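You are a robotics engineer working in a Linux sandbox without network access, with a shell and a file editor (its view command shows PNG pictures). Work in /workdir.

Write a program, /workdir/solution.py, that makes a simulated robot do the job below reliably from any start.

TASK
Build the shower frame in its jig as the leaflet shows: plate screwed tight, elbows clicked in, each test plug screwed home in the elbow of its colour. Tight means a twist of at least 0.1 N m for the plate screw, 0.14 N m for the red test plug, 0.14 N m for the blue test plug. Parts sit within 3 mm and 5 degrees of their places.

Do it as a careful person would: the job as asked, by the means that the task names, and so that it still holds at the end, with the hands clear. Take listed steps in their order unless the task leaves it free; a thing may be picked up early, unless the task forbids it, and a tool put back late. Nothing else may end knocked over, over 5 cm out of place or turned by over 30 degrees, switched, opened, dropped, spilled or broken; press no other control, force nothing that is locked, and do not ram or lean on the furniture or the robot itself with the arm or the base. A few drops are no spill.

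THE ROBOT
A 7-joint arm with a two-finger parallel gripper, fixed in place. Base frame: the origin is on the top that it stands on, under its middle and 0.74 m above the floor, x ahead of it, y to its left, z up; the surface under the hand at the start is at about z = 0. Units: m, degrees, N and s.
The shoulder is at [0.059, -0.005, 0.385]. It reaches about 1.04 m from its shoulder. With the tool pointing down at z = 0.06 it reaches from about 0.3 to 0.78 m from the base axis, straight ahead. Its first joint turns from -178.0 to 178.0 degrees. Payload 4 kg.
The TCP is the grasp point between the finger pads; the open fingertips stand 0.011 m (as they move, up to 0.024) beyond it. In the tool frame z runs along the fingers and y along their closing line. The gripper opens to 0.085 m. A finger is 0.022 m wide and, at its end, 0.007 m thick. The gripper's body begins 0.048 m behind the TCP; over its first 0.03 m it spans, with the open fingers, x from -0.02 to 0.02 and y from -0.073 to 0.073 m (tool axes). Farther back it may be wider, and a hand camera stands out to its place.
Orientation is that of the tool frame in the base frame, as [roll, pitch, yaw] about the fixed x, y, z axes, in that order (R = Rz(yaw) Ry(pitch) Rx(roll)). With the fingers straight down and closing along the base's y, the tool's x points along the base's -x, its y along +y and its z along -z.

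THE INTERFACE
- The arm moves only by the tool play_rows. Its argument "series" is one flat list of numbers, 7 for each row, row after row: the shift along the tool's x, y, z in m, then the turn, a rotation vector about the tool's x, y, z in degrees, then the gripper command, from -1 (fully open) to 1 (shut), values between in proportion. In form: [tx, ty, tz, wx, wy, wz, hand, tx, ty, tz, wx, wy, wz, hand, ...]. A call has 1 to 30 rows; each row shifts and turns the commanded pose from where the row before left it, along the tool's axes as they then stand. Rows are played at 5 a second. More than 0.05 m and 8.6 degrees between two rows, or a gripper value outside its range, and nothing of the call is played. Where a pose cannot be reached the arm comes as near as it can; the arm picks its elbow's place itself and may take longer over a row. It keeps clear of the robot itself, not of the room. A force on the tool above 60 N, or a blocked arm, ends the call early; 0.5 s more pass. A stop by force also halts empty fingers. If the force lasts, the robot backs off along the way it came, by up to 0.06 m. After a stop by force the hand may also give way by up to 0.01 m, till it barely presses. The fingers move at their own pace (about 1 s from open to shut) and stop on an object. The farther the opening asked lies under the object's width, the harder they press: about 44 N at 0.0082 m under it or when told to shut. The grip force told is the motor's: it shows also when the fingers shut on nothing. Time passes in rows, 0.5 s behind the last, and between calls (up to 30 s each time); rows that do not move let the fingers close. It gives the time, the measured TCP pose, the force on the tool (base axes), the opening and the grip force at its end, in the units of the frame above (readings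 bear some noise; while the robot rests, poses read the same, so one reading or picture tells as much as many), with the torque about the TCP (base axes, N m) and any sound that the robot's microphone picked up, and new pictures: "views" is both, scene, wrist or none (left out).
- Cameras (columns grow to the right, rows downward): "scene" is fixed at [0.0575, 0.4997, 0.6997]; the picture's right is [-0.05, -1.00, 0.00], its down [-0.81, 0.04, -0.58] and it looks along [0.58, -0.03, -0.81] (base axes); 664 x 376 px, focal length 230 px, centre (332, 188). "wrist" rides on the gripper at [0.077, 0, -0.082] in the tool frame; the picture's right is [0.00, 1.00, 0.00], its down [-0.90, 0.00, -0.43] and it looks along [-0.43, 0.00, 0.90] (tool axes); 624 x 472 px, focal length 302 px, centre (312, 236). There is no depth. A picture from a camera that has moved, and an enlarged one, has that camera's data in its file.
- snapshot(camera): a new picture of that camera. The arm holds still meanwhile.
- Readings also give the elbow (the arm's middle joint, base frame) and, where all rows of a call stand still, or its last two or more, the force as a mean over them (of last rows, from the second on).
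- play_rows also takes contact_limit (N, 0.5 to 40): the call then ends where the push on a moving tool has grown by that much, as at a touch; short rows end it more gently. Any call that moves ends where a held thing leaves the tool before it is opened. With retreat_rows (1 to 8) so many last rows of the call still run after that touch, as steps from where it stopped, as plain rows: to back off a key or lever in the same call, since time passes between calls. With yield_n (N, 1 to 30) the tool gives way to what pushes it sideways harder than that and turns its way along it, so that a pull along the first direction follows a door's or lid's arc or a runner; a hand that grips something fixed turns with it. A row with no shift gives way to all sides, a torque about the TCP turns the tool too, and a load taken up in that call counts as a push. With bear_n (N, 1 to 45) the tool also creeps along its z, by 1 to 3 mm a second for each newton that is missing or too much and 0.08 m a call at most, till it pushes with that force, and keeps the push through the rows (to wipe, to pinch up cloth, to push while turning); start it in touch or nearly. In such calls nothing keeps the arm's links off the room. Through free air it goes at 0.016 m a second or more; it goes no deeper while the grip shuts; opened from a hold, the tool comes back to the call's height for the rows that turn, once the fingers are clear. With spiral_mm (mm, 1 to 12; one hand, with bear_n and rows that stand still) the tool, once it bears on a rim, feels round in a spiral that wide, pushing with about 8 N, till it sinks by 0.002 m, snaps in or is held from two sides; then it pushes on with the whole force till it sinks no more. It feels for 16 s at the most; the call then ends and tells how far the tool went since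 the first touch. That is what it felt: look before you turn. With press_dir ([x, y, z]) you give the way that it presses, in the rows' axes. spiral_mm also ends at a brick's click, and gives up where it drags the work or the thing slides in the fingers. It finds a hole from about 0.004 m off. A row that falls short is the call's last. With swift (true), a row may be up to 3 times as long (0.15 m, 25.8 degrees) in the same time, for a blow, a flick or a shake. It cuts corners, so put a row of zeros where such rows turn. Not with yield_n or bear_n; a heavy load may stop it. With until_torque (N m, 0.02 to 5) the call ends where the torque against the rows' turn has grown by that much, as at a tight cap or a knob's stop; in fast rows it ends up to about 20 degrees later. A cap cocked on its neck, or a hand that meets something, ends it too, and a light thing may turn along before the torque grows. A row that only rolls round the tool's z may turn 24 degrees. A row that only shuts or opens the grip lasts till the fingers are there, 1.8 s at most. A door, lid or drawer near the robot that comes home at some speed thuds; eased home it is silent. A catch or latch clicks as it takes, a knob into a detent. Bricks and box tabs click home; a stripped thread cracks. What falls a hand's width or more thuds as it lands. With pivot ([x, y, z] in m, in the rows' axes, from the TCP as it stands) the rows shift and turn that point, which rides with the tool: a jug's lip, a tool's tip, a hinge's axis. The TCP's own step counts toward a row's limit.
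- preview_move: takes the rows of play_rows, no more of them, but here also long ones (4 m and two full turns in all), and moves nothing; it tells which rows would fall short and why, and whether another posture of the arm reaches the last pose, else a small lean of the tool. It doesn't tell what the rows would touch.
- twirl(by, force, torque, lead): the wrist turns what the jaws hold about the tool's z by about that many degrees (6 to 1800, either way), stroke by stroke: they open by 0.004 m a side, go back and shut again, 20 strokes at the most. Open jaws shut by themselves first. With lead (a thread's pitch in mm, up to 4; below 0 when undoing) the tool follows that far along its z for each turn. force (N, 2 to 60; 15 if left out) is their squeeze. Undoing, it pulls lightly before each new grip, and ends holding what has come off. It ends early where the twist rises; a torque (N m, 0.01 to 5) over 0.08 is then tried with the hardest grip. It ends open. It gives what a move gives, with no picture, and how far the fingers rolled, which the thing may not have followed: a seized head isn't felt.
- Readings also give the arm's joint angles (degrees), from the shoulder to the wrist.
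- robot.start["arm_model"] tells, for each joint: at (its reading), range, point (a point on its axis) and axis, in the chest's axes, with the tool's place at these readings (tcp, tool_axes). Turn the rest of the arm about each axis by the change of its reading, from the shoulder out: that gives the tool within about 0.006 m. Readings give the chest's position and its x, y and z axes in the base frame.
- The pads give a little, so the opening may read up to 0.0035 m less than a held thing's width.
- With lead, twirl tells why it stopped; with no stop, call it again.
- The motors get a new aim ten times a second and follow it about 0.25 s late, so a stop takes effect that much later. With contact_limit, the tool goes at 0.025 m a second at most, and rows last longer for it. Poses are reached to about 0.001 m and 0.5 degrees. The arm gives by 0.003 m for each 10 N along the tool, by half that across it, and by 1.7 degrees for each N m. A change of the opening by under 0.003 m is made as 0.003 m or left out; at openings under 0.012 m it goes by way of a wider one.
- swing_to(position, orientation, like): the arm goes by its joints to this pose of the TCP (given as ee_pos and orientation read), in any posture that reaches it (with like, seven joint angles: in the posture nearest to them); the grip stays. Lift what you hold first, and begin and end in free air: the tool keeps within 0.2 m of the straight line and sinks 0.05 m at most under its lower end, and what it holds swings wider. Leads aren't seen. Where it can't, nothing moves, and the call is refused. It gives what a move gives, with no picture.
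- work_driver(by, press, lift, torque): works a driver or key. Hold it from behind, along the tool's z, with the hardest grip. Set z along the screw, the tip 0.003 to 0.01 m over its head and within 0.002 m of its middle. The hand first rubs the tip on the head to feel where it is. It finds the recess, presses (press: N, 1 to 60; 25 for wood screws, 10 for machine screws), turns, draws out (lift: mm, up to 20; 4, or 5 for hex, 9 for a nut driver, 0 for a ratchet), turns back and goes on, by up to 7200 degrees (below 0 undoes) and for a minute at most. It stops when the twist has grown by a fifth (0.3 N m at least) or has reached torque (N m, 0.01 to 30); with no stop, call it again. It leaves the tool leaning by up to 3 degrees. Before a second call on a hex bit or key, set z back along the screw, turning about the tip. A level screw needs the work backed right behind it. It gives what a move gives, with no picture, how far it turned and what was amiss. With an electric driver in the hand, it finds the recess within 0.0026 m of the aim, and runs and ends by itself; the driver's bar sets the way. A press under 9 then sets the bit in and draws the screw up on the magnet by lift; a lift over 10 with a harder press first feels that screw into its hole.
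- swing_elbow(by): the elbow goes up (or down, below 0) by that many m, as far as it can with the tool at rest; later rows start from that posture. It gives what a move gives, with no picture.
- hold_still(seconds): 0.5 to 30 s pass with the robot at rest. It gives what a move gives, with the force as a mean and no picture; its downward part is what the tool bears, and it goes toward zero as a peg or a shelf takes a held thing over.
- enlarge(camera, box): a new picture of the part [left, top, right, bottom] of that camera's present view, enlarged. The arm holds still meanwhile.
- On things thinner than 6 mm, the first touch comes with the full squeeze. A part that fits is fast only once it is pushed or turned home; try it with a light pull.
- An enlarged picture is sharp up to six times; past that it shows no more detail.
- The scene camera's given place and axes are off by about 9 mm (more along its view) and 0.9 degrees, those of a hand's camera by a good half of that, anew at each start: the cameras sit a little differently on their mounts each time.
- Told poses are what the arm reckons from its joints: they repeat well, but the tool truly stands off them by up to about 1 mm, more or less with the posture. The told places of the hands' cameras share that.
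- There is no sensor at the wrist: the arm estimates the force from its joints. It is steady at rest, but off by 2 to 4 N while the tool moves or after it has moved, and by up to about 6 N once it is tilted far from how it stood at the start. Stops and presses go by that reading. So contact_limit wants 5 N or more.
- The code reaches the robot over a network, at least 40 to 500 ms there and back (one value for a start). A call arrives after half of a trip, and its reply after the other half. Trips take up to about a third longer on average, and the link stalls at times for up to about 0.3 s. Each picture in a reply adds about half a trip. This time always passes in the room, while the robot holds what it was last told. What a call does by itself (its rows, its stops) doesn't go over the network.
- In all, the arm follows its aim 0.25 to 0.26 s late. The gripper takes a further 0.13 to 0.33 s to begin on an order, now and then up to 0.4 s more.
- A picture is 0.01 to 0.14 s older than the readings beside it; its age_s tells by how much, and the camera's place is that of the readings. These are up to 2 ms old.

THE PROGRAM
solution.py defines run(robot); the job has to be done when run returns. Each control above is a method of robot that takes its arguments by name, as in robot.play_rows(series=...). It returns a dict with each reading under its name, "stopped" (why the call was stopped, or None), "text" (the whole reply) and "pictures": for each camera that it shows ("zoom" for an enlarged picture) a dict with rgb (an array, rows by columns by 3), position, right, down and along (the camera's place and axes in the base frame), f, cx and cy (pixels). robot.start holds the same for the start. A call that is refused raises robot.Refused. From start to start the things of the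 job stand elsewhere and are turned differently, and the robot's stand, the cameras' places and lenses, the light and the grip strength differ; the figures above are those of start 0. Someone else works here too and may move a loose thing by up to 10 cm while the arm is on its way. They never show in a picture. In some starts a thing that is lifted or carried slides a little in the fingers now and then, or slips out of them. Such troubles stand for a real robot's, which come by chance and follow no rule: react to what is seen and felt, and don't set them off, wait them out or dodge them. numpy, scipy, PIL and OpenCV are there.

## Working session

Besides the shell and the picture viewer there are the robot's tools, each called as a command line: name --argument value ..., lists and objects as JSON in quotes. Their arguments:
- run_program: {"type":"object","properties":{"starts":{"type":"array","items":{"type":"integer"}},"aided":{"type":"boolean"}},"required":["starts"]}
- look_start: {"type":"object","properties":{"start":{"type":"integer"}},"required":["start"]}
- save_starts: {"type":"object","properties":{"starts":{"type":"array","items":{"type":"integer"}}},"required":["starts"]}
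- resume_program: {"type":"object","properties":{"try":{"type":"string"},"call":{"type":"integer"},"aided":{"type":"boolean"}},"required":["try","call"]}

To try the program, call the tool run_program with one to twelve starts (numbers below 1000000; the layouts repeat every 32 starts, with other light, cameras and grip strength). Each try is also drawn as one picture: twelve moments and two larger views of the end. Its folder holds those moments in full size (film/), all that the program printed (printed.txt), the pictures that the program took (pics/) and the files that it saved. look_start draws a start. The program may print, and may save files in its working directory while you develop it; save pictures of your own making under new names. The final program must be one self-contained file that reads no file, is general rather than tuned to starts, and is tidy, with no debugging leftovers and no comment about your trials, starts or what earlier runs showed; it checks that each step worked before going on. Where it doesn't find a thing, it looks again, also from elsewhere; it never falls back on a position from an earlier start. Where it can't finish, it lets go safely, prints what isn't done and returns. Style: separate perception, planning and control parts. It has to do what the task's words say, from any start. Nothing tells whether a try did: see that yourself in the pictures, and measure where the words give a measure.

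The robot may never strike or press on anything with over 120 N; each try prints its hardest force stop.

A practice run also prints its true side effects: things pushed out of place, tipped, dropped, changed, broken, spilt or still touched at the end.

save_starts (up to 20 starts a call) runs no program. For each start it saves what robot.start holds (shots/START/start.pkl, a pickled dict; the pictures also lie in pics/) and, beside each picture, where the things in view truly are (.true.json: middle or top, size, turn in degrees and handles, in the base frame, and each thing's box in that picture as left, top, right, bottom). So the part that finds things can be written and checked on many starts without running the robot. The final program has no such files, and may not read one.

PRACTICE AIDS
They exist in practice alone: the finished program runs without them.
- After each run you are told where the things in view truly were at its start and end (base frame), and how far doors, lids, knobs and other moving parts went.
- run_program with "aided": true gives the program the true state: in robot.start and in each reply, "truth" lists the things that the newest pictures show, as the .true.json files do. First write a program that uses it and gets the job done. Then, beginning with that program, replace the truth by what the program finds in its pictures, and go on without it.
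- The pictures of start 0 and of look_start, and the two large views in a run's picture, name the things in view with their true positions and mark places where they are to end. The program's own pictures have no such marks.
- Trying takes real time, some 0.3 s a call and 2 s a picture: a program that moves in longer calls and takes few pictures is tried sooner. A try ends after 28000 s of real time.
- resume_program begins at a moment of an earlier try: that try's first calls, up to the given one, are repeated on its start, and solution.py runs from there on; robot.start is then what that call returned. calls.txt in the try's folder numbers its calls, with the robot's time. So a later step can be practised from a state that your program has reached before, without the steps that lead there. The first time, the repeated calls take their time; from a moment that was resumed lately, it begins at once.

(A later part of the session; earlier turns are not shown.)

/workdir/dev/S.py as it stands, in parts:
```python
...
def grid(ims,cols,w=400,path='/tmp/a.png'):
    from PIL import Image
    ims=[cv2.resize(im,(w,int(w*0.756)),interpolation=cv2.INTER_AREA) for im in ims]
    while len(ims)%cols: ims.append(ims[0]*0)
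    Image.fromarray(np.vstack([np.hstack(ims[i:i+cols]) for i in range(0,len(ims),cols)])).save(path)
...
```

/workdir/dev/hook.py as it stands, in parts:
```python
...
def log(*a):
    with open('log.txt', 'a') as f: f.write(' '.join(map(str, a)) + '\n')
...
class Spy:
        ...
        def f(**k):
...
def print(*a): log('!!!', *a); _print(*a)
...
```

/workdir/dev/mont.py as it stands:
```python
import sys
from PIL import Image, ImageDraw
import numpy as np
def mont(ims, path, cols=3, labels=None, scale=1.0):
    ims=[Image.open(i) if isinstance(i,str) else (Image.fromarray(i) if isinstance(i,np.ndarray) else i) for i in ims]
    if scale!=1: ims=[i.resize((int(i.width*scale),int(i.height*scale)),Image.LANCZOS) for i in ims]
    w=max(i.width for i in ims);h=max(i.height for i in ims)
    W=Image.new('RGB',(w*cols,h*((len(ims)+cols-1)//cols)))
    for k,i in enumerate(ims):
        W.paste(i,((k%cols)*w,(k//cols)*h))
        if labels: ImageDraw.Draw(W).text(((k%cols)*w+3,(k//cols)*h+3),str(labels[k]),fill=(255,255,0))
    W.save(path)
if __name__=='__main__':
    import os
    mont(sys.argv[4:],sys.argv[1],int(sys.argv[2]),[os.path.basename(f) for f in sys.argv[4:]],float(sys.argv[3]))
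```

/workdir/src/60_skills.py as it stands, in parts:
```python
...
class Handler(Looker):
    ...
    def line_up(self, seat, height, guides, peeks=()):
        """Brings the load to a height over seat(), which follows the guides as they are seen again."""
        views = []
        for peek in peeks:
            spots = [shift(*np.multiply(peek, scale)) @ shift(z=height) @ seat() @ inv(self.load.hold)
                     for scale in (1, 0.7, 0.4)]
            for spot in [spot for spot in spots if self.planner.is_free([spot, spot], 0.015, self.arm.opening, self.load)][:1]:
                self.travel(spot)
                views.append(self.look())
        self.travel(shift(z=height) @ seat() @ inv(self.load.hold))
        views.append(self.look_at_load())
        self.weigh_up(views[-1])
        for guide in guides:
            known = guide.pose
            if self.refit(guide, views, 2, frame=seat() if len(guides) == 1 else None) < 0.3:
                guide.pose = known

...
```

run_program --starts '[182,184,186,189,198,199,200,201,202,203]' --aided true

```text
start 182: the program ran to its end; ended at 2084 s after 959 calls; force stops 0; side effects: none; picture: runs/055_start182/film.png
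truly, at the start (base frame, m): housed stud middle [0.255, 0.508, 0.032], turned -1.0 degrees; housed stud middle [0.26, -0.167, 0.032], turned 7.0 degrees; drilled noggin middle [0.409, 0.371, 0.016], turned 9.0 degrees; clip noggin middle [0.247, 0.281, 0.029], turned 0.0 degrees; mixer plate middle [0.493, 0.132, 0.01], turned -89.0 degrees; plate screw middle [0.449, 0.001, 0.004], turned -53.0 degrees; red elbow tail middle [0.458, -0.362, 0.02], turned -180.0 degrees; red test plug middle [0.633, -0.233, 0.019], turned 53.0 degrees; plate screw middle [0.54, -0.198, 0.004], turned 17.0 degrees; blue elbow tail middle [0.281, -0.272, 0.02], turned -69.0 degrees; blue test plug middle [0.421, -0.198, 0.019], turned -16.0 degrees; leaflet middle [0.634, 0.065, 0.133], turned -90.0 degrees
truly, at the end (base frame, m): housed stud middle [0.296, 0.201, 0.047], turned 0.0 degrees; housed stud middle [0.296, -0.069, 0.047], turned 0.0 degrees; drilled noggin middle [0.356, 0.066, 0.062], turned 90.0 degrees; clip noggin middle [0.236, 0.065, 0.075], turned 90.0 degrees; mixer plate middle [0.356, 0.066, 0.088], turned -90.0 degrees; plate screw middle [0.356, 0.041, 0.075], turned -104.0 degrees; red elbow tail middle [0.276, 0.141, 0.101], turned -90.0 degrees; red test plug middle [0.357, 0.141, 0.129], turned 121.0 degrees; plate screw middle [0.356, 0.091, 0.075], turned -95.0 degrees; blue elbow tail middle [0.275, -0.009, 0.101], turned -90.0 degrees; blue test plug middle [0.356, -0.009, 0.129], turned -89.0 degrees; leaflet middle [0.634, 0.065, 0.133], turned -90.0 degrees
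clip noggin on the studs: the clip noggin has left the fingers
BUILT

start 184: the program ran to its end; ended at 1768 s after 943 calls; force stops 0; side effects: none; picture: runs/055_start184/film.png
truly, at the start (base frame, m): housed stud middle [0.117, 0.359, 0.032], turned 94.0 degrees; housed stud middle [0.179, -0.271, 0.032], turned 3.0 degrees; drilled noggin middle [0.345, 0.309, 0.016], turned -7.0 degrees; clip noggin middle [0.269, 0.183, 0.029], turned -4.0 degrees; mixer plate middle [0.463, 0.006, 0.01], turned -86.0 degrees; plate screw middle [0.512, -0.222, 0.004], turned 47.0 degrees; red elbow tail middle [0.239, -0.417, 0.02], turned -93.0 degrees; red test plug middle [0.443, -0.28, 0.019], turned -61.0 degrees; plate screw middle [0.509, -0.261, 0.004], turned 159.0 degrees; blue elbow tail middle [0.287, -0.332, 0.02], turned -90.0 degrees; blue test plug middle [0.48, -0.346, 0.019], turned 44.0 degrees; leaflet middle [0.635, -0.005, 0.133], turned -90.0 degrees; orange screwdriver middle [0.42, -0.516, 0.015], turned -3.0 degrees
truly, at the end (base frame, m): housed stud middle [0.296, 0.101, 0.047], turned 0.0 degrees; housed stud middle [0.295, -0.169, 0.047], turned 0.0 degrees; drilled noggin middle [0.356, -0.034, 0.062], turned -90.0 degrees; clip noggin middle [0.236, -0.034, 0.075], turned -90.0 degrees; mixer plate middle [0.356, -0.034, 0.088], turned -90.0 degrees; plate screw middle [0.356, -0.059, 0.075], turned -52.0 degrees; red elbow tail middle [0.275, 0.041, 0.101], turned -90.0 degrees; red test plug middle [0.356, 0.041, 0.129], turned -60.0 degrees; plate screw middle [0.356, -0.009, 0.075], turned -80.0 degrees; blue elbow tail middle [0.275, -0.109, 0.101], turned -90.0 degrees; blue test plug middle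 [0.356, -0.109, 0.129], turned 0.0 degrees; leaflet middle [0.635, -0.005, 0.133], turned -90.0 degrees
BUILT

start 186: the program ran to its end; ended at 1776 s after 945 calls; force stops 0; side effects: none; picture: runs/055_start186/film.png
truly, at the start (base frame, m): housed stud middle [0.239, 0.38, 0.032], turned 9.0 degrees; housed stud middle [0.198, -0.271, 0.032], turned -10.0 degrees; drilled noggin middle [0.405, 0.283, 0.016], turned -2.0 degrees; clip noggin middle [0.289, 0.19, 0.029], turned 3.0 degrees; mixer plate middle [0.46, 0.033, 0.01], turned -84.0 degrees; red elbow tail middle [0.232, -0.417, 0.02], turned -99.0 degrees; red test plug middle [0.423, -0.296, 0.019], turned -16.0 degrees; blue elbow tail middle [0.286, -0.345, 0.02], turned -91.0 degrees; blue test plug middle [0.444, -0.39, 0.019], turned 80.0 degrees
truly, at the end (base frame, m): housed stud middle [0.296, 0.1, 0.047], turned 0.0 degrees; housed stud middle [0.295, -0.169, 0.047], turned 0.0 degrees; drilled noggin middle [0.356, -0.035, 0.062], turned -90.0 degrees; clip noggin middle [0.236, -0.035, 0.075], turned -90.0 degrees; mixer plate middle [0.356, -0.034, 0.088], turned -91.0 degrees; plate screw middle [0.356, -0.01, 0.075], turned -83.0 degrees; red elbow tail middle [0.275, 0.04, 0.101], turned -90.0 degrees; red test plug middle [0.356, 0.041, 0.129], turned -1.0 degrees; plate screw middle [0.355, -0.06, 0.075], turned -87.0 degrees; blue elbow tail middle [0.274, -0.11, 0.101], turned -90.0 degrees; blue test plug middle [0.355, -0.109, 0.129], turned 91.0 degrees; leaflet middle [0.637, -0.033, 0.133], turned -89.0 degrees
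BUILT

start 189: the program ran to its end; ended at 1831 s after 927 calls; force stops 0; side effects: none; picture: runs/055_start189/film.png
truly, at the start (base frame, m): housed stud middle [0.382, 0.621, 0.032], turned -53.0 degrees; housed stud middle [0.346, -0.118, 0.032], turned 8.0 degrees; drilled noggin middle [0.255, 0.437, 0.016], turned 11.0 degrees; clip noggin middle [0.351, 0.333, 0.029], turned -3.0 degrees; mixer plate middle [0.468, 0.171, 0.01], turned -83.0 degrees; plate screw middle [0.509, 0.006, 0.004], turned 101.0 degrees; red elbow tail middle [0.278, -0.257, 0.02], turned -95.0 degrees; red test plug middle [0.43, -0.197, 0.019], turned -55.0 degrees; plate screw middle [0.484, -0.099, 0.004], turned -74.0 degrees; blue elbow tail middle [0.269, -0.195, 0.02], turned -90.0 degrees; blue test plug middle [0.467, -0.258, 0.019], turned 169.0 degrees; leaflet middle [0.634, 0.115, 0.133], turned -90.0 degrees
truly, at the end (base frame, m): housed stud middle [0.296, 0.251, 0.047], turned -180.0 degrees; housed stud middle [0.295, -0.019, 0.047], turned 0.0 degrees; drilled noggin middle [0.355, 0.116, 0.062], turned 90.0 degrees; clip noggin middle [0.235, 0.116, 0.075], turned 90.0 degrees; mixer plate middle [0.355, 0.117, 0.088], turned -90.0 degrees; plate screw middle [0.355, 0.091, 0.075], turned 2.0 degrees; red elbow tail middle [0.275, 0.191, 0.101], turned -90.0 degrees; red test plug middle [0.356, 0.192, 0.129], turned -30.0 degrees; plate screw middle [0.355, 0.141, 0.075], turned 64.0 degrees; blue elbow tail middle [0.274, 0.041, 0.101], turned -90.0 degrees; blue test plug middle [0.355, 0.042, 0.129], turned 180.0 degrees; leaflet middle [0.634, 0.115, 0.133], turned -90.0 degrees
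BUILT

start 198: the program ran to its end; ended at 1911 s after 891 calls; force stops 0; side effects: none; picture: runs/055_start198/film.png
truly, at the start (base frame, m): housed stud middle [0.394, 0.716, 0.032], turned -165.0 degrees; housed stud middle [0.294, 0.045, 0.032], turned 9.0 degrees; drilled noggin middle [0.236, 0.588, 0.016], turned -2.0 degrees; clip noggin middle [0.298, 0.502, 0.029], turned 4.0 degrees; mixer plate middle [0.465, 0.316, 0.01], turned -97.0 degrees; plate screw middle [0.488, 0.067, 0.004], turned -137.0 degrees; red elbow tail middle [0.278, -0.116, 0.02], turned -85.0 degrees; red test plug middle [0.507, -0.017, 0.019], turned 117.0 degrees; blue elbow tail middle [0.258, -0.036, 0.02], turned -86.0 degrees; blue test plug middle [0.531, -0.124, 0.019], turned 49.0 degrees; leaflet middle [0.63, 0.309, 0.133], turned -89.0 degrees
truly, at the end (base frame, m): housed stud middle [0.295, 0.4, 0.047], turned 180.0 degrees; housed stud middle [0.295, 0.13, 0.047], turned 0.0 degrees; drilled noggin middle [0.355, 0.266, 0.062], turned 90.0 degrees; clip noggin middle [0.235, 0.266, 0.075], turned 90.0 degrees; mixer plate middle [0.355, 0.265, 0.088], turned -90.0 degrees; plate screw middle [0.355, 0.241, 0.075], turned 48.0 degrees; red elbow tail middle [0.274, 0.341, 0.101], turned -90.0 degrees; red test plug middle [0.355, 0.34, 0.129], turned 150.0 degrees; plate screw middle [0.355, 0.291, 0.075], turned 65.0 degrees; blue elbow tail middle [0.273, 0.191, 0.101], turned -90.0 degrees; blue test plug middle [0.354, 0.19, 0.129], turned 0.0 degrees; leaflet middle [0.63, 0.309, 0.133], turned -89.0 degrees
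BUILT

start 199: the program ran to its end; ended at 1984 s after 947 calls; force stops 0; side effects: none; picture: runs/055_start199/film.png
truly, at the start (base frame, m): housed stud middle [0.324, 0.635, 0.032], turned 166.0 degrees; housed stud middle [0.269, -0.065, 0.032], turned 2.0 degrees; drilled noggin middle [0.419, 0.497, 0.016], turned 0.0 degrees; clip noggin middle [0.257, 0.393, 0.029], turned -178.0 degrees; mixer plate middle [0.488, 0.269, 0.01], turned -89.0 degrees; red elbow tail middle [0.21, -0.199, 0.02], turned -89.0 degrees; red test plug middle [0.486, -0.137, 0.019], turned -127.0 degrees; plate screw middle [0.417, -0.04, 0.004], turned -42.0 degrees; blue elbow tail middle [0.274, -0.126, 0.02], turned -90.0 degrees; blue test plug middle [0.489, -0.073, 0.019], turned 99.0 degrees; leaflet middle [0.634, 0.165, 0.133], turned -90.0 degrees
truly, at the end (base frame, m): housed stud middle [0.296, 0.301, 0.047], turned -180.0 degrees; housed stud middle [0.295, 0.031, 0.047], turned 0.0 degrees; drilled noggin middle [0.355, 0.166, 0.062], turned 90.0 degrees; clip noggin middle [0.235, 0.165, 0.075], turned -90.0 degrees; mixer plate middle [0.355, 0.166, 0.088], turned -90.0 degrees; plate screw middle [0.356, 0.191, 0.075], turned 22.0 degrees; red elbow tail middle [0.275, 0.24, 0.101], turned -90.0 degrees; red test plug middle [0.355, 0.241, 0.129], turned 180.0 degrees; plate screw middle [0.355, 0.141, 0.075], turned 32.0 degrees; blue elbow tail middle [0.274, 0.091, 0.101], turned -90.0 degrees; blue test plug middle [0.355, 0.091, 0.129], turned 119.0 degrees; leaflet middle [0.634, 0.165, 0.133], turned -90.0 degrees
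BUILT

start 200: the program ran to its end; ended at 3596 s after 1394 calls; force stops 0; side effects: none; picture: runs/055_start200/film.png
truly, at the start (base frame, m): housed stud middle [0.251, 0.676, 0.032], turned 154.0 degrees; housed stud middle [0.356, -0.07, 0.032], turned -8.0 degrees; drilled noggin middle [0.348, 0.516, 0.016], turned -3.0 degrees; clip noggin middle [0.321, 0.407, 0.029], turned -5.0 degrees; mixer plate middle [0.487, 0.21, 0.01], turned -85.0 degrees; plate screw middle [0.453, 0.03, 0.004], turned -8.0 degrees; red elbow tail middle [0.167, -0.221, 0.02], turned -89.0 degrees; red test plug middle [0.463, -0.18, 0.019], turned 136.0 degrees; plate screw middle [0.543, -0.098, 0.004], turned -116.0 degrees; blue elbow tail middle [0.237, -0.154, 0.02], turned -89.0 degrees; blue test plug middle [0.396, -0.153, 0.019], turned 71.0 degrees; orange screwdriver middle [0.266, -0.314, 0.015], turned 14.0 degrees
truly, at the end (base frame, m): housed stud middle [0.296, 0.301, 0.047], turned 0.0 degrees; housed stud middle [0.296, 0.031, 0.047], turned 0.0 degrees; drilled noggin middle [0.356, 0.165, 0.062], turned 90.0 degrees; clip noggin middle [0.236, 0.166, 0.075], turned -90.0 degrees; mixer plate middle [0.357, 0.165, 0.088], turned -90.0 degrees; plate screw middle [0.453, 0.03, 0.004], turned -8.0 degrees; red elbow tail middle [0.167, -0.221, 0.02], turned -89.0 degrees; red test plug middle [0.463, -0.18, 0.019], turned 136.0 degrees; blue elbow tail middle [0.237, -0.154, 0.02], turned -89.0 degrees; blue test plug middle [0.396, -0.153, 0.019], turned 71.0 degrees; leaflet middle [0.634, 0.165, 0.133], turned -90.0 degrees
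first plate screw in its insert: the first plate screw has left the fingers
first plate screw in its insert: found no way to take the first plate screw
first plate screw in its insert: found no way to take the first plate screw
first plate screw in its insert: can't find the first plate screw
first plate screw in its insert: can't find the first plate screw
first plate screw in its insert: found no way to take the first plate screw
first plate screw in its insert: can't find the first plate screw
<run_path>.Trouble: GAVE UP first plate screw in its insert

start 201: the program ran to its end; ended at 1821 s after 945 calls; force stops 0; side effects: none; picture: runs/055_start201/film.png
truly, at the start (base frame, m): housed stud middle [0.309, 0.768, 0.032], turned 14.0 degrees; housed stud middle [0.31, 0.039, 0.032], turned -7.0 degrees; drilled noggin middle [0.262, 0.58, 0.016], turned 2.0 degrees; clip noggin middle [0.23, 0.488, 0.029], turned -5.0 degrees; mixer plate middle [0.461, 0.352, 0.01], turned -84.0 degrees; plate screw middle [0.452, 0.082, 0.004], turned -44.0 degrees; red elbow tail middle [0.428, -0.194, 0.02], turned -1.0 degrees; red test plug middle [0.535, -0.154, 0.019], turned -150.0 degrees; plate screw middle [0.46, -0.051, 0.004], turned -43.0 degrees; blue elbow tail middle [0.286, -0.078, 0.02], turned -116.0 degrees; blue test plug middle [0.551, -0.04, 0.019], turned -99.0 degrees; leaflet middle [0.621, 0.277, 0.133], turned -88.0 degrees
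truly, at the end (base frame, m): housed stud middle [0.296, 0.401, 0.047], turned 0.0 degrees; housed stud middle [0.295, 0.131, 0.047], turned 0.0 degrees; drilled noggin middle [0.355, 0.266, 0.062], turned 90.0 degrees; clip noggin middle [0.235, 0.266, 0.075], turned 90.0 degrees; mixer plate middle [0.356, 0.267, 0.087], turned -90.0 degrees; plate screw middle [0.355, 0.241, 0.075], turned 97.0 degrees; red elbow tail middle [0.275, 0.342, 0.101], turned -90.0 degrees; red test plug middle [0.356, 0.342, 0.129], turned -180.0 degrees; plate screw middle [0.355, 0.291, 0.075], turned 71.0 degrees; blue elbow tail middle [0.274, 0.192, 0.101], turned -89.0 degrees; blue test plug middle [0.355, 0.193, 0.129], turned 180.0 degrees; leaflet middle [0.621, 0.277, 0.133], turned -88.0 degrees
BUILT

start 202: the program ran to its end; ended at 1780 s after 956 calls; force stops 0; side effects: none; picture: runs/055_start202/film.png
truly, at the start (base frame, m): housed stud middle [0.092, 0.612, 0.032], turned 11.0 degrees; housed stud middle [0.26, -0.081, 0.032], turned 2.0 degrees; drilled noggin middle [0.389, 0.489, 0.016], turned 4.0 degrees; clip noggin middle [0.258, 0.401, 0.029], turned 179.0 degrees; mixer plate middle [0.454, 0.236, 0.01], turned -87.0 degrees; plate screw middle [0.406, -0.024, 0.004], turned 28.0 degrees; red elbow tail middle [0.203, -0.216, 0.02], turned -97.0 degrees; red test plug middle [0.585, -0.189, 0.019], turned -97.0 degrees; plate screw middle [0.489, -0.038, 0.004], turned 68.0 degrees; blue elbow tail middle [0.27, -0.145, 0.02], turned -88.0 degrees; blue test plug middle [0.52, -0.277, 0.019], turned 61.0 degrees; leaflet middle [0.616, 0.195, 0.133], turned -91.0 degrees
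truly, at the end (base frame, m): housed stud middle [0.296, 0.301, 0.047], turned 0.0 degrees; housed stud middle [0.295, 0.031, 0.047], turned 0.0 degrees; drilled noggin middle [0.356, 0.166, 0.062], turned 90.0 degrees; clip noggin middle [0.236, 0.166, 0.075], turned -90.0 degrees; mixer plate middle [0.356, 0.165, 0.088], turned -90.0 degrees; plate screw middle [0.355, 0.141, 0.075], turned -66.0 degrees; red elbow tail middle [0.275, 0.24, 0.101], turned -90.0 degrees; red test plug middle [0.356, 0.24, 0.129], turned -29.0 degrees; plate screw middle [0.356, 0.191, 0.075], turned -59.0 degrees; blue elbow tail middle [0.274, 0.091, 0.101], turned -90.0 degrees; blue test plug middle [0.355, 0.09, 0.129], turned 121.0 degrees; leaflet middle [0.616, 0.195, 0.133], turned -91.0 degrees
right stud in the jig: the second stud has left the fingers
blue elbow clicked in: the blue elbow has left the fingers
BUILT

start 203: the program ran to its end; ended at 1780 s after 956 calls; force stops 0; side effects: none; picture: runs/055_start203/film.png
truly, at the start (base frame, m): housed stud middle [0.374, 0.642, 0.032], turned -135.0 degrees; housed stud middle [0.304, -0.069, 0.032], turned -9.0 degrees; drilled noggin middle [0.354, 0.503, 0.016], turned 1.0 degrees; clip noggin middle [0.337, 0.42, 0.029], turned -1.0 degrees; mixer plate middle [0.49, 0.264, 0.01], turned -93.0 degrees; plate screw middle [0.481, -0.112, 0.004], turned -51.0 degrees; red elbow tail middle [0.248, -0.214, 0.02], turned -82.0 degrees; red test plug middle [0.465, -0.048, 0.019], turned 5.0 degrees; plate screw middle [0.572, -0.089, 0.004], turned 92.0 degrees; blue elbow tail middle [0.269, -0.145, 0.02], turned -90.0 degrees; blue test plug middle [0.509, -0.166, 0.019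], turned 93.0 degrees; leaflet middle [0.637, 0.224, 0.133], turned -90.0 degrees
truly, at the end (base frame, m): housed stud middle [0.296, 0.301, 0.047], turned 180.0 degrees; housed stud middle [0.295, 0.031, 0.047], turned 0.0 degrees; drilled noggin middle [0.356, 0.166, 0.062], turned 90.0 degrees; clip noggin middle [0.236, 0.166, 0.075], turned 90.0 degrees; mixer plate middle [0.355, 0.166, 0.088], turned -90.0 degrees; plate screw middle [0.356, 0.191, 0.075], turned 32.0 degrees; red elbow tail middle [0.275, 0.241, 0.101], turned -90.0 degrees; red test plug middle [0.355, 0.241, 0.129], turned 0.0 degrees; plate screw middle [0.355, 0.141, 0.075], turned -3.0 degrees; blue elbow tail middle [0.274, 0.091, 0.101], turned -90.0 degrees; blue test plug middle [0.355, 0.091, 0.129], turned 120.0 degrees; leaflet middle [0.637, 0.224, 0.133], turned -90.0 degrees
BUILT
```

```bash
cd /workdir && sed -i 's/else None) < 0.3:/else None) < 0.25:/' src/60_skills.py && dev/R 055 | cut -c1-200; dev/SL 055 | cut -c1-220; grep -n "!!!\| hunt \|truth\| found" runs/055_start200/log.txt | awk '/left the fingers/{on=1} on' | cut -c1-260 | head -30
```

```text
055_start182 25 32 31 30 80 28 94 77 56 59 75 51 40 40 27 100 24 80  cpu 122 sounds: snap snap 
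055_start184 26 32 32 30 57 28 109 77 56 53 67 51 40 39 25 82 25 106  cpu 125 sounds: snap snap 
055_start186 25 47 33 31 58 28 92 79 62 53 69 58 39 39 25 89 25 84  cpu 127 sounds: snap snap 
055_start189 25 32 31 30 47 28 99 78 56 59 69 56 39 40 24 82 24 99  cpu 180 sounds: snap snap 
055_start198 25 31 33 30 30 44 81 61 50 53 87 51 39 40 24 82 24 94  cpu 103 sounds: snap snap 
055_start199 25 31 32 31 29 28 121 80 56 60 69 51 41 40 25 92 26 101  cpu 123 sounds: snap snap 
055_start200 26 31 32 30 33 28  cpu 29 sounds: thud 
055_start201 26 31 32 30 31 29 127 85 56 47 69 67 41 39 25 82 25 92  cpu 150 sounds: snap snap pop snap 
055_start202 25 56 32 55 31 28 100 80 56 59 57 51 40 68 25 79 23 82  cpu 154 sounds: snap snap 
055_start203 26 46 31 30 31 28 100 95 62 53 51 57 40 40 26 124 25 83  cpu 146 sounds: snap snap 
182 clip noggin | p4 z90 w65.1 | p14 z30 w65.1 | p1 z30 w45.0 | p5 z42 w45.0 | p6 z134 w45.0 | s0 z132 w10.9  stopped: the held thing left the tool; the commanded pose i
200 first plate screw | p6 z29 w21.3 | p7 z24 was | p1 z24 w10.3 | p5 z36 w10.3 | p6 z151 w10.3 | s0 z150 w0.0  heard: thud stopped: the held thing left the tool; the comm
202 second stud | p5 z97 w58.5 | p4 z97 w58.5 | p10 z62 w58.5 | p1 z62 w38.1 | p5 z74 w38.1 | p5 z145 w24.1  stopped in row 5: the held thing left the tool; the command
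202 blue elbow | p5 z76 w34.7 | p4 z76 w34.7 | p12 z29 w34.7 | p1 z29 w15.0 | p5 z42 w15.0 | p6 z149 w0.0  stopped in row 6: the held thing left the tool; the command
288:!!! first plate screw in its insert: the first plate screw has left the fingers
291: hunt first plate screw (594.4 -110.1 1.1 y-75.77 t77.8)
635:  #377 swing_to REFUSED {'position': [0.06409483511398145, -0.42286894785987506, 0.43919041363327815], 'orientation': [130.82103531612327, -19.518621353127315, -16.28143315707539], 'like': [-88.44180516963598, -12.0, 0.0, 134.0, 12.8, 6.2, 51.1]} it found 
637:  #378 swing_to REFUSED {'position': [0.3834065866535437, -0.3038686022742475, 0.4725588099292706], 'orientation': [120.56015815033983, -1.2658788695389775, 50.403968859740566], 'like': [-49.72071883446695, -12.0, 0.0, 134.0, 83.99714289089005, -9.4, 10.19
763:  truth mixer plate [0.357, 0.165, 0.088] -90.0 t0;
764: found (455.3 29.0 21.0 y112.47 t67.2) middle [457.06  23.59  18.62]
775: hunt first plate screw (455.3 29.0 21.0 y112.47 t67.2)
1185:  truth mixer plate [0.357, 0.165, 0.088] -90.0 t0;
1186: found (541.8 222.1 4.0 y0.31 t100.9) middle [547.79 222.16   5.16]
1187:!!! first plate screw in its insert: found no way to take the first plate screw
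1189: hunt first plate screw (541.8 222.1 4.0 y0.31 t100.9)
1552:  truth mixer plate [0.357, 0.165, 0.088] -90.0 t0;
1553: found (540.3 159.8 4.9 y-1.13 t90.8) middle [546.46 159.96   4.98]
1565:!!! first plate screw in its insert: found no way to take the first plate screw
1567: hunt first plate screw (540.7 161.1 4.5 y-2.31 t90.8)
1848:  truth mixer plate [0.357, 0.165, 0.088] -90.0 t0;
1849:!!! first plate screw in its insert: can't find the first plate screw
1851: hunt first plate screw (540.7 161.1 4.5 y-2.31 t90.8)
2102:  #949 swing_to REFUSED {'position': [-0.02290126811944871, 0.4117370274145733, 0.15333626408572737], 'orientation': [-159.99999999999957, -1.526666247102488e-13, 9.231617678673036], 'like': [102.10892368668515, 31.429424808059544, 0.0, 131.01926332488463
2115:  #958 swing_to REFUSED {'position': [-0.02291729631538324, 0.32973432028186994, 0.14015236383312324], 'orientation': [179.90820095628533, -0.16768211460968172, 11.416132909200346], 'like': [104.26362441271785, 32.07492011411992, 0.0, 126.06345607553077, 
2199:  truth mixer plate [0.357, 0.165, 0.088] -90.0 t0;
2200:!!! first plate screw in its insert: can't find the first plate screw
2202: hunt first plate screw (540.7 161.1 4.5 y-2.31 t90.8)
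2613:  truth mixer plate [0.357, 0.165, 0.088] -90.0 t0;
2614: found (541.0 132.9 4.7 y0.26 t98.6) middle [547.13 133.     5.65]
2626: hunt first plate screw (541.0 132.9 4.7 y0.26 t98.6)
2952:  truth mixer plate [0.357, 0.165, 0.088] -90.0 t0;
2953: found (540.6 177.5 4.8 y0.01 t92.1) middle [546.79 177.45   5.03]
2962:!!! first plate screw in its insert: found no way to take the first plate screw
2964: hunt first plate screw (540.6 177.0 4.2 y2.82 t92.1)
```

```bash
cd /workdir && dev/L 055_start200 6 c215 | tail -32 | cut -c1-220; ls runs/055_start200/film; python - <<'E'
import re
L=open('/workdir/runs/055_start200/log.txt').read()
import json
P=set(re.findall(r'plate screw \[(.*?)\] (\S+) t(\d+)',L)); print(P)
E
```

```text
 fit4641 search_screw first plate screw s0.15 n266 (261.5 8.6 94.5 y0.00 t0.0) d[-0.5  -2.37  0.01][0. 0. 0.]
 fit4642 search_screw first plate screw s0.24 n250 (262.9 6.4 82.5 y180.00 t180.0) d[-0.88 -4.62 -0.01][0. 0. 0.]
  #1389 swing_to 0 {'like': [36,30,0,125,0,25,64]} t3595.5 [336.4,199.8,156.4] [179.9,0.1,99.7] F[1.2,-3.5,-1.3] w85.1 g0
 fit4643 search_screw first plate screw s0.19 n279 (336.2 230.7 87.6 y15.09 t79.0) d[-1.1   0.73 -5.64][-14.81  -0.     2.88]
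 fit4644 search_screw first plate screw s0.22 n288 (337.3 232.4 87.6 y27.63 t79.0) d[-0.72  2.19 -3.71][-7.49 -0.    1.46]
 fit4645 search_screw first plate screw s0.20 n306 (334.8 231.8 87.6 y46.88 t79.0) d[-1.04  2.83 -5.35][-6.75  0.    1.31]
 fit4646 search_screw first plate screw s0.17 n299 (337.7 232.6 87.6 y34.19 t79.0) d[-0.45  0.68 -2.3 ][25.34  0.   -4.93]
 fit4647 search_screw first plate screw s0.20 n300 (333.6 231.7 87.6 y89.50 t79.0) d[-0.74  3.62 -3.79][-9.32  0.    1.81]
 fit4648 search_screw first plate screw s0.16 n304 (333.7 244.1 87.6 y113.10 t79.0) d[1.81 0.76 9.32][-12.86   0.     2.5 ]
 fit4649 search_screw first plate screw s0.20 n303 (336.6 234.8 87.6 y125.84 t79.0) d[-0.12 -2.05 -0.59][-5.73  0.    1.11]
 fit4650 search_screw first plate screw s0.23 n304 (336.6 232.7 87.6 y134.90 t79.0) d[-0.55 -1.79 -2.82][ 5.    0.   -0.97]
 fit4651 search_screw first plate screw s0.20 n308 (335.9 234.0 87.6 y151.51 t79.0) d[-0.48 -3.38 -2.49][ 8.33  0.   -1.62]
 fit4652 search_screw first plate screw s0.17 n279 (334.4 230.9 87.6 y178.28 t79.0) d[-0.44 -0.9  -2.27][ 1.69  0.   -0.33]
 fit4654 search_screw first plate screw s0.17 n280 (335.8 241.8 87.6 y-137.12 t79.0) d[ -2.2   -9.83 -11.34][-2.82  0.    0.55]
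 fit4656 search_screw first plate screw s0.24 n265 (333.7 233.6 87.6 y-89.69 t79.0) d[-1.51 -3.92 -7.75][-10.12   0.     1.97]
 fit4657 search_screw first plate screw s0.23 n265 (333.5 227.5 87.6 y-90.57 t79.0) d[-0.58 -3.86 -2.98][10.37  0.   -2.02]
 fit4659 search_screw first plate screw s0.17 n254 (346.1 220.2 87.6 y-57.97 t79.0) d[ 1.6  -1.68  8.24][17.64  0.   -3.43]
 fit4660 search_screw first plate screw s0.17 n274 (335.0 236.5 87.6 y-0.86 t79.0) d[-1.71  5.42 -8.81][-18.79  -0.     3.65]
 fit4661 search_screw first plate screw s0.24 n219 (336.0 229.5 88.3 y0.00 t0.0) d[-0.95 -0.51  0.06][0. 0. 0.]
 fit4662 search_screw first plate screw s0.24 n219 (335.9 231.5 97.6 y0.00 t0.0) d[-1.06  1.48  0.37][0. 0. 0.]
 fit4663 search_screw first plate screw s0.22 n181 (333.4 234.0 85.2 y180.00 t180.0) d[ 3.57  3.96 -0.03][0. 0. 0.]
  truth mixer plate [0.357,0.165,0.088] -90.0 t0;
!!! first plate screw in its insert: can't find the first plate screw
  truth housed stud [0.296,0.301,0.047] 0.0 t0; housed stud [0.296,0.031,0.047] 0.0 t0; drilled noggin [0.356,0.165,0.062] 90.0 t0; clip noggin [0.236,0.166,0.075] -90.0 t0; mixer plate [0.357,0.165,0.088] -90.0 t0; red 
Traceback (most recent call last):
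  File "solution.py",line 2757,in run
    if not ok: raise Trouble('GAVE UP ' + name)
               ^^^^^^^^^^^^^^^^^^^^^^^^^^^^^^^^
<run_path>.Trouble: GAVE UP first plate screw in its insert

!!! <run_path>.Trouble: GAVE UP first plate screw in its insert

00_0s.png
01_82s.png
02_180s.png
03_297s.png
04_592s.png
05_908s.png
06_1245s.png
07_1541s.png
08_2112s.png
09_2601s.png
10_3373s.png
11_3596s.png
{('0.543, -0.098, 0.004', '-116.0', '79'), ('0.453, 0.03, 0.004', '-8.0', '79')}
```

View /workdir/runs/055_start200/film.png

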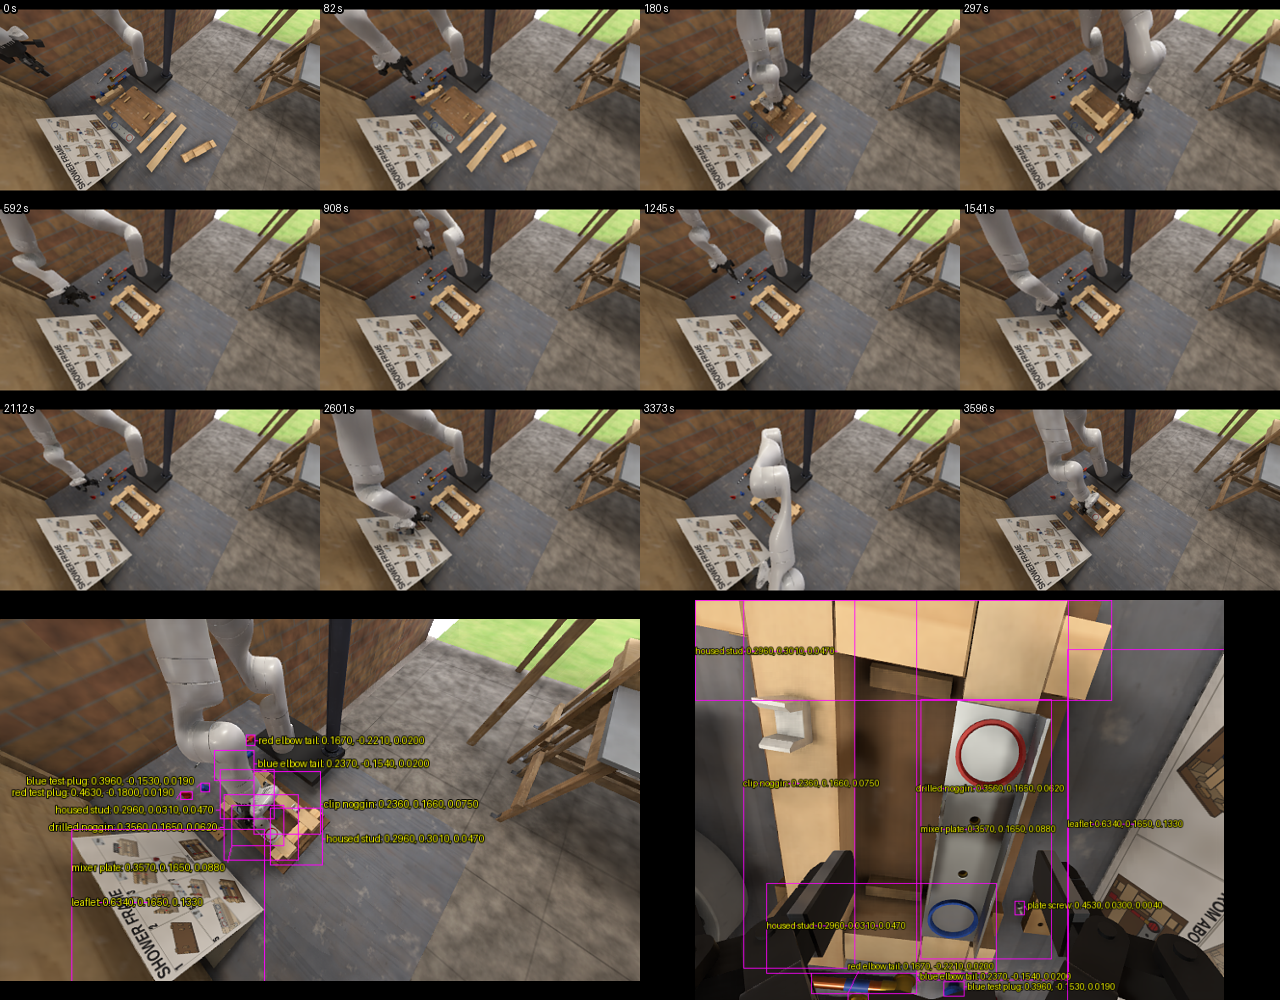

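```bash
cd /workdir && sed -n 236,300p runs/055_start200/log.txt | grep -v search_screw | cut -c1-250; ls runs/055_start200/pics | wc -l; grep -n "^ *2[01][0-9]" runs/055_start200/calls.txt | cut -c1-150 | head -24
```

```text
  #196 play_rows 3  t459.1 [462.7, 3.8, 117.0] [179.9, -0.2, 124.6] F[1.6, -1.8, -2.9] T[0.3, 0.29, -0.15] w85.1 g0 q[0, 39, -1, 115, 1, 26, 124] ez0.71
  #197 swing_to 0 {'like': [8, 40, 0, 113, 0, 27, -123]} t472.6 [470.2, 53.9, 117.1] [-179.8, 0.0, -115.4] F[1.9, -3.0, 1.3] T[0.36, 0.36, -0.09] w85.1 g0 q[9, 40, 2, 113, -3, 27, -120] ez0.71
  #198 play_rows 5  t474.5 [470.4, 54.1, 83.2] [-179.8, 0.0, -115.4] F[3.1, -1.5, 0.6] T[0.11, 0.46, -0.1] w85.1 g0 q[9, 45, 2, 114, -4, 22, -119] ez0.68
  #200 play_rows 3  t476.8 [470.0, 53.6, 120.0] [-179.8, 0.0, -115.5] F[3.6, -1.7, -0.2] T[0.17, 0.58, -0.17] w85.1 g0 q[8, 40, 2, 113, -2, 27, -121] ez0.71
  #201 swing_to 0 {'like': [5, 50, 0, 96, 0, 53, -1]} t484.0 [449.7, 35.9, 100.0] [180.0, 20.2, 4.2] F[1.6, -3.0, 0.2] T[0.41, 0.26, -0.22] w85.1 g0 q[4, 50, -1, 96, 0, 54, -1] ez0.65
  #202 play_rows 5  t485.8 [449.2, 36.0, 89.1] [180.0, 20.2, 4.2] F[1.1, -2.3, 0.0] T[0.27, 0.25, -0.22] w85.1 g0 q[4, 52, -1, 96, 0, 52, -1] ez0.64
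 fit93 refit second plate screw s0.67 n497 (449.1 34.7 5.9 y117.54 t78.0) d[ 1.37 -0.06 -0.92][ 0.02 -0.98 -0.  ]
  truth mixer plate [0.357, 0.165, 0.088] -90.0 t0; plate screw [0.453, 0.03, 0.004] -8.0 t79;
 found (449.1 34.7 5.9 y117.54 t78.0) middle [451.93  29.35   4.62]
  #204 play_rows 3  t488.3 [448.9, 36.0, 100.2] [180.0, 20.2, 4.2] F[2.3, -3.4, -2.1] T[0.44, 0.4, -0.39] w85.1 g0 q[4, 50, -1, 96, 0, 54, -1] ez0.65
  #205 swing_to 0 {'like': [6, 41, 0, 117, 0, 22, -1]} t491.1 [451.5, 43.5, 100.3] [179.9, 0.1, 5.5] F[2.6, -3.8, -1.0] T[0.52, 0.41, -0.22] w85.1 g0 q[6, 41, 0, 117, 1, 22, -2] ez0.70
  #206 play_rows 5  t492.9 [452.0, 43.9, 95.4] [179.9, 0.1, 5.5] F[1.3, -3.8, 0.4] T[0.56, 0.25, -0.15] w85.1 g0 q[6, 42, 0, 117, 1, 21, -2] ez0.70
 fit94 refit screw stand s0.88 n228 (479.1 39.8 -0.6 y89.91 t0.0) d[-0.35 -0.02 -1.68][ 0.    0.   -0.04]
  #208 swing_to 0 {'like': [-10, 36, 0, 90, 0, 55, 28]} t496.6 [555.2, -86.7, 234.9] [-179.9, -0.3, 18.3] F[3.0, -1.5, -1.4] T[0.22, 0.53, -0.13] w85.1 g0 q[-10, 36, 0, 90, 0, 54, 28] ez0.73
 round red test plug s0.72 n256
 round screw stand s0.83 n260
 round blue test plug s0.61 n262
  #210 swing_to 0 {'like': [-11, 47, 0, 101, 1, 34, 19]} t505.8 [515.8, -94.8, 97.0] [-179.9, 1.7, 9.0] F[2.2, -4.9, 1.4] T[0.7, 0.43, -0.08] w85.1 g0 q[-11, 47, 0, 101, 0, 34, 20] ez0.67
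  #211 play_rows 6  t507.9 [515.9, -95.5, 52.1] [-179.9, 1.7, 9.0] F[1.8, -2.1, 1.1] T[0.28, 0.32, -0.02] w85.1 g0 q[-11, 52, 0, 101, 0, 28, 20] ez0.64
 fit98 refit first plate screw s0.59 n297 (547.5 -97.1 6.2 y8.80 t80.8) d[-0.3  -0.23  0.38][ 0.1   0.   -0.02]
  #213 play_rows 1  t512.4 [516.0, -95.5, 52.2] [-179.9, 1.7, 9.0] F[1.8, -2.1, 1.2] T[0.28, 0.33, -0.04] w21.3 g0 q[-11, 52, 0, 101, 0, 28, 20] ez0.64
  #214 play_rows 5  t514.3 [550.0, -96.3, 48.3] [-179.9, 1.7, 9.0] F[1.0, -0.6, -0.2] T[0.03, 0.19, -0.13] w21.3 g0 q[-11, 55, 0, 94, 0, 33, 20] ez0.63
 fit99 refit first plate screw s0.66 n288 (548.3 -96.6 6.3 y9.17 t80.8) d[0.05 0.34 0.83][-0.37 -0.    0.06]
  #216 play_rows 4  t516.7 [549.9, -96.4, 48.4] [-179.9, 1.7, 9.0] F[1.1, -0.5, -0.2] T[0.03, 0.19, -0.14] w21.3 g0 q[-11, 55, 0, 94, 0, 33, 20] ez0.63
  #217 play_rows 6 {'contact_limit': 9} t518.8 [549.7, -96.0, 29.2] [-179.9, 1.7, 9.0] F[2.2, -2.5, 2.4] T[0.33, 0.28, -0.1] w21.3 g0 q[-11, 57, 0, 93, 0, 31, 20] ez0.61
  #218 play_rows 7 {'contact_limit': 6} t521.4 [550.2, -96.2, 24.2] [-179.9, 1.7, 9.0] F[1.0, -2.3, 2.3] T[0.25, 0.23, -0.13] w21.3 g0 q[-11, 58, 0, 93, 0, 31, 20] ez0.61 stopped in row 7: the force on the tool changed by as much as was asked; the co
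  #219 play_rows 1  t523.3 [550.3, -96.2, 24.4] [-180.0, 1.7, 9.0] F[1.1, -2.4, 2.0] T[0.26, 0.18, -0.12] w10.3 g48 q[-11, 58, 0, 93, 0, 31, 20] ez0.61
  #220 play_rows 5  t525.2 [550.5, -96.4, 35.9] [-179.9, 1.7, 9.0] F[2.8, -1.3, -1.1] T[0.23, 0.54, -0.16] w10.3 g48 q[-11, 56, 0, 93, 0, 32, 20] ez0.62
 fit100 weigh first plate screw s0.79 n180 d[-0.36  0.06 -0.47][-0.55 -1.88 -0.  ]
  #222 play_rows 6  t528.5 [550.6, -96.2, 151.4] [-180.0, 1.7, 9.0] F[3.1, -1.8, -1.9] T[0.27, 0.44, -0.12] w10.3 g48 q[-11, 44, 0, 92, 0, 45, 20] ez0.69
  #223 swing_to 0 {'like': [-13, 50, 0, 78, -2, 51, -118]} t534.0 [595.0, -112.2, 150.5] [179.9, 0.6, -75.5] F[1.8, -2.9, 1.1] T[0.34, 0.28, -0.05] w0.0 g38 q[-12, 48, 0, 83, 0, 49, -63] ez0.67 heard: thud stopped: the held thing left the tool; the c
!!! first plate screw in its insert: the first plate screw has left the fingers
  #224 play_rows 1  t535.4 [595.2, -112.0, 150.6] [179.9, 0.6, -75.4] F[1.8, -2.8, 1.1] T[0.32, 0.25, -0.06] w14.8 g0 q[-12, 48, 0, 83, 0, 49, -63] ez0.67
  #225 play_rows 7  t537.7 [595.5, -112.0, 190.5] [-180.0, 0.5, -75.4] F[1.5, -1.9, -1.9] T[0.27, 0.12, -0.03] w14.8 g0 q[-12, 44, 0, 82, -1, 54, -63] ez0.69
 hunt first plate screw (594.4 -110.1 1.1 y-75.77 t77.8)
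  #226 play_rows 1  t540.2 [595.5, -112.0, 190.2] [179.9, 0.6, -75.4] F[1.5, -2.0, -2.0] T[0.27, 0.13, -0.03] w85.1 g0 q[-12, 44, 0, 82, -1, 54, -63] ez0.69
  #227 swing_to 0 {'like': [-25, 54, 0, 84, -30, 51, -25]} t543.3 [582.3, -107.0, 109.7] [-167.3, 20.5, -68.5] F[1.4, -3.8, 0.5] T[0.56, 0.17, -0.09] w85.1 g0 q[-25, 54, 0, 85, -30, 51, -24] ez0.63
  #228 play_rows 5  t545.2 [582.5, -107.3, 83.3] [-167.3, 20.5, -68.5] F[1.5, -2.6, -1.0] T[0.47, 0.21, -0.06] w85.1 g0 q[-25, 57, 0, 84, -31, 49, -23] ez0.61
  #230 play_rows 5  t549.0 [583.2, -107.6, 180.5] [-167.3, 20.6, -68.7] F[2.5, -2.3, -1.0] T[0.43, 0.35, -0.15] w85.1 g0 q[-24, 48, 1, 83, -29, 59, -29] ez0.67
  #231 swing_to 0 {'like': [-11, 45, 0, 82, 0, 52, -60]} t552.0 [598.7, -101.7, 180.3] [-179.8, 0.2, -71.0] F[1.8, -4.7, -0.2] T[0.69, 0.25, -0.15] w85.1 g0 q[-10, 45, 1, 82, -1, 52, -59] ez0.68
  #232 play_rows 5  t553.9 [599.0, -101.7, 172.8] [-179.8, 0.2, -71.0] F[3.8, -3.0, 0.4] T[0.45, 0.55, -0.06] w85.1 g0 q[-10, 46, 1, 83, -1, 51, -59] ez0.68
  #234 play_rows 3  t556.1 [598.5, -102.0, 197.3] [179.9, -0.1, -71.1] F[2.7, -3.0, -2.0] T[0.32, 0.37, -0.04] w85.1 g0 q[-10, 44, 2, 82, -1, 55, -59] ez0.69
  #235 swing_to 0 {'like': [-10, 43, 0, 83, 0, 54, -1]} t560.4 [593.2, -98.1, 196.9] [179.8, -0.1, -11.1] F[1.1, -2.5, -0.1] T[0.28, 0.15, -0.16] w85.1 g0 q[-11, 43, 0, 83, 1, 54, -1] ez0.69
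  #236 play_rows 5  t562.3 [593.5, -98.1, 172.3] [179.8, 0.0, -11.1] F[3.2, -2.9, 2.5] T[0.47, 0.5, -0.01] w85.1 g0 q[-11, 45, 0, 84, 1, 51, -1] ez0.68
886
200:200 476.8 s play_rows
201:201 484.0 s swing_to
202:202 485.8 s play_rows
203:203 486.2 s enlarge
204:204 488.3 s play_rows
205:205 491.1 s swing_to
206:206 492.9 s play_rows
207:207 493.3 s snapshot
208:208 496.6 s swing_to
209:209 497.0 s snapshot
210:210 505.8 s swing_to
211:211 507.9 s play_rows
212:212 508.3 s enlarge
213:213 512.4 s play_rows
214:214 514.3 s play_rows
215:215 514.7 s enlarge
216:216 516.7 s play_rows
217:217 518.8 s play_rows
218:218 521.4 s play_rows
219:219 523.3 s play_rows
```

```bash
cd /workdir/dev && ls ../runs/055_start200/pics | grep png | sed -n 52,75p | tr '\n' ' '; cat > t66.py <<'E'
import sys,glob,json
from S import *
from PIL import Image
d=glob.glob(f'/workdir/runs/{sys.argv[1]}*')[0]; a,n=int(sys.argv[2]),int(sys.argv[3]); kind=sys.argv[4]
F=[f for f in sorted(glob.glob(d+f'/pics/*{kind}.png')) if int(f.split('/')[-1].split('_')[0])>=a][:n]; print([f.split('/')[-1] for f in F])
grid([np.array(Image.open(f).convert('RGB')) for f in F],int(sys.argv[5]),int(sys.argv[6]))
E
```

```text
1091_zoom.png 1095_zoom.png 1098_zoom.png 1100_zoom.png 1102_zoom.png 1104_zoom.png 1106_zoom.png 1108_zoom.png 1110_zoom.png 1112_zoom.png 1115_zoom.png 1117_zoom.png 111_wrist.png 1120_zoom.png 1122_wrist.png 1124_wrist.png 1126_wrist.png 1128_wrist.png 1130_wrist.png 1132_wrist.png 1135_wrist.png 1137_wrist.png 1139_wrist.png 113_wrist.png 
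```

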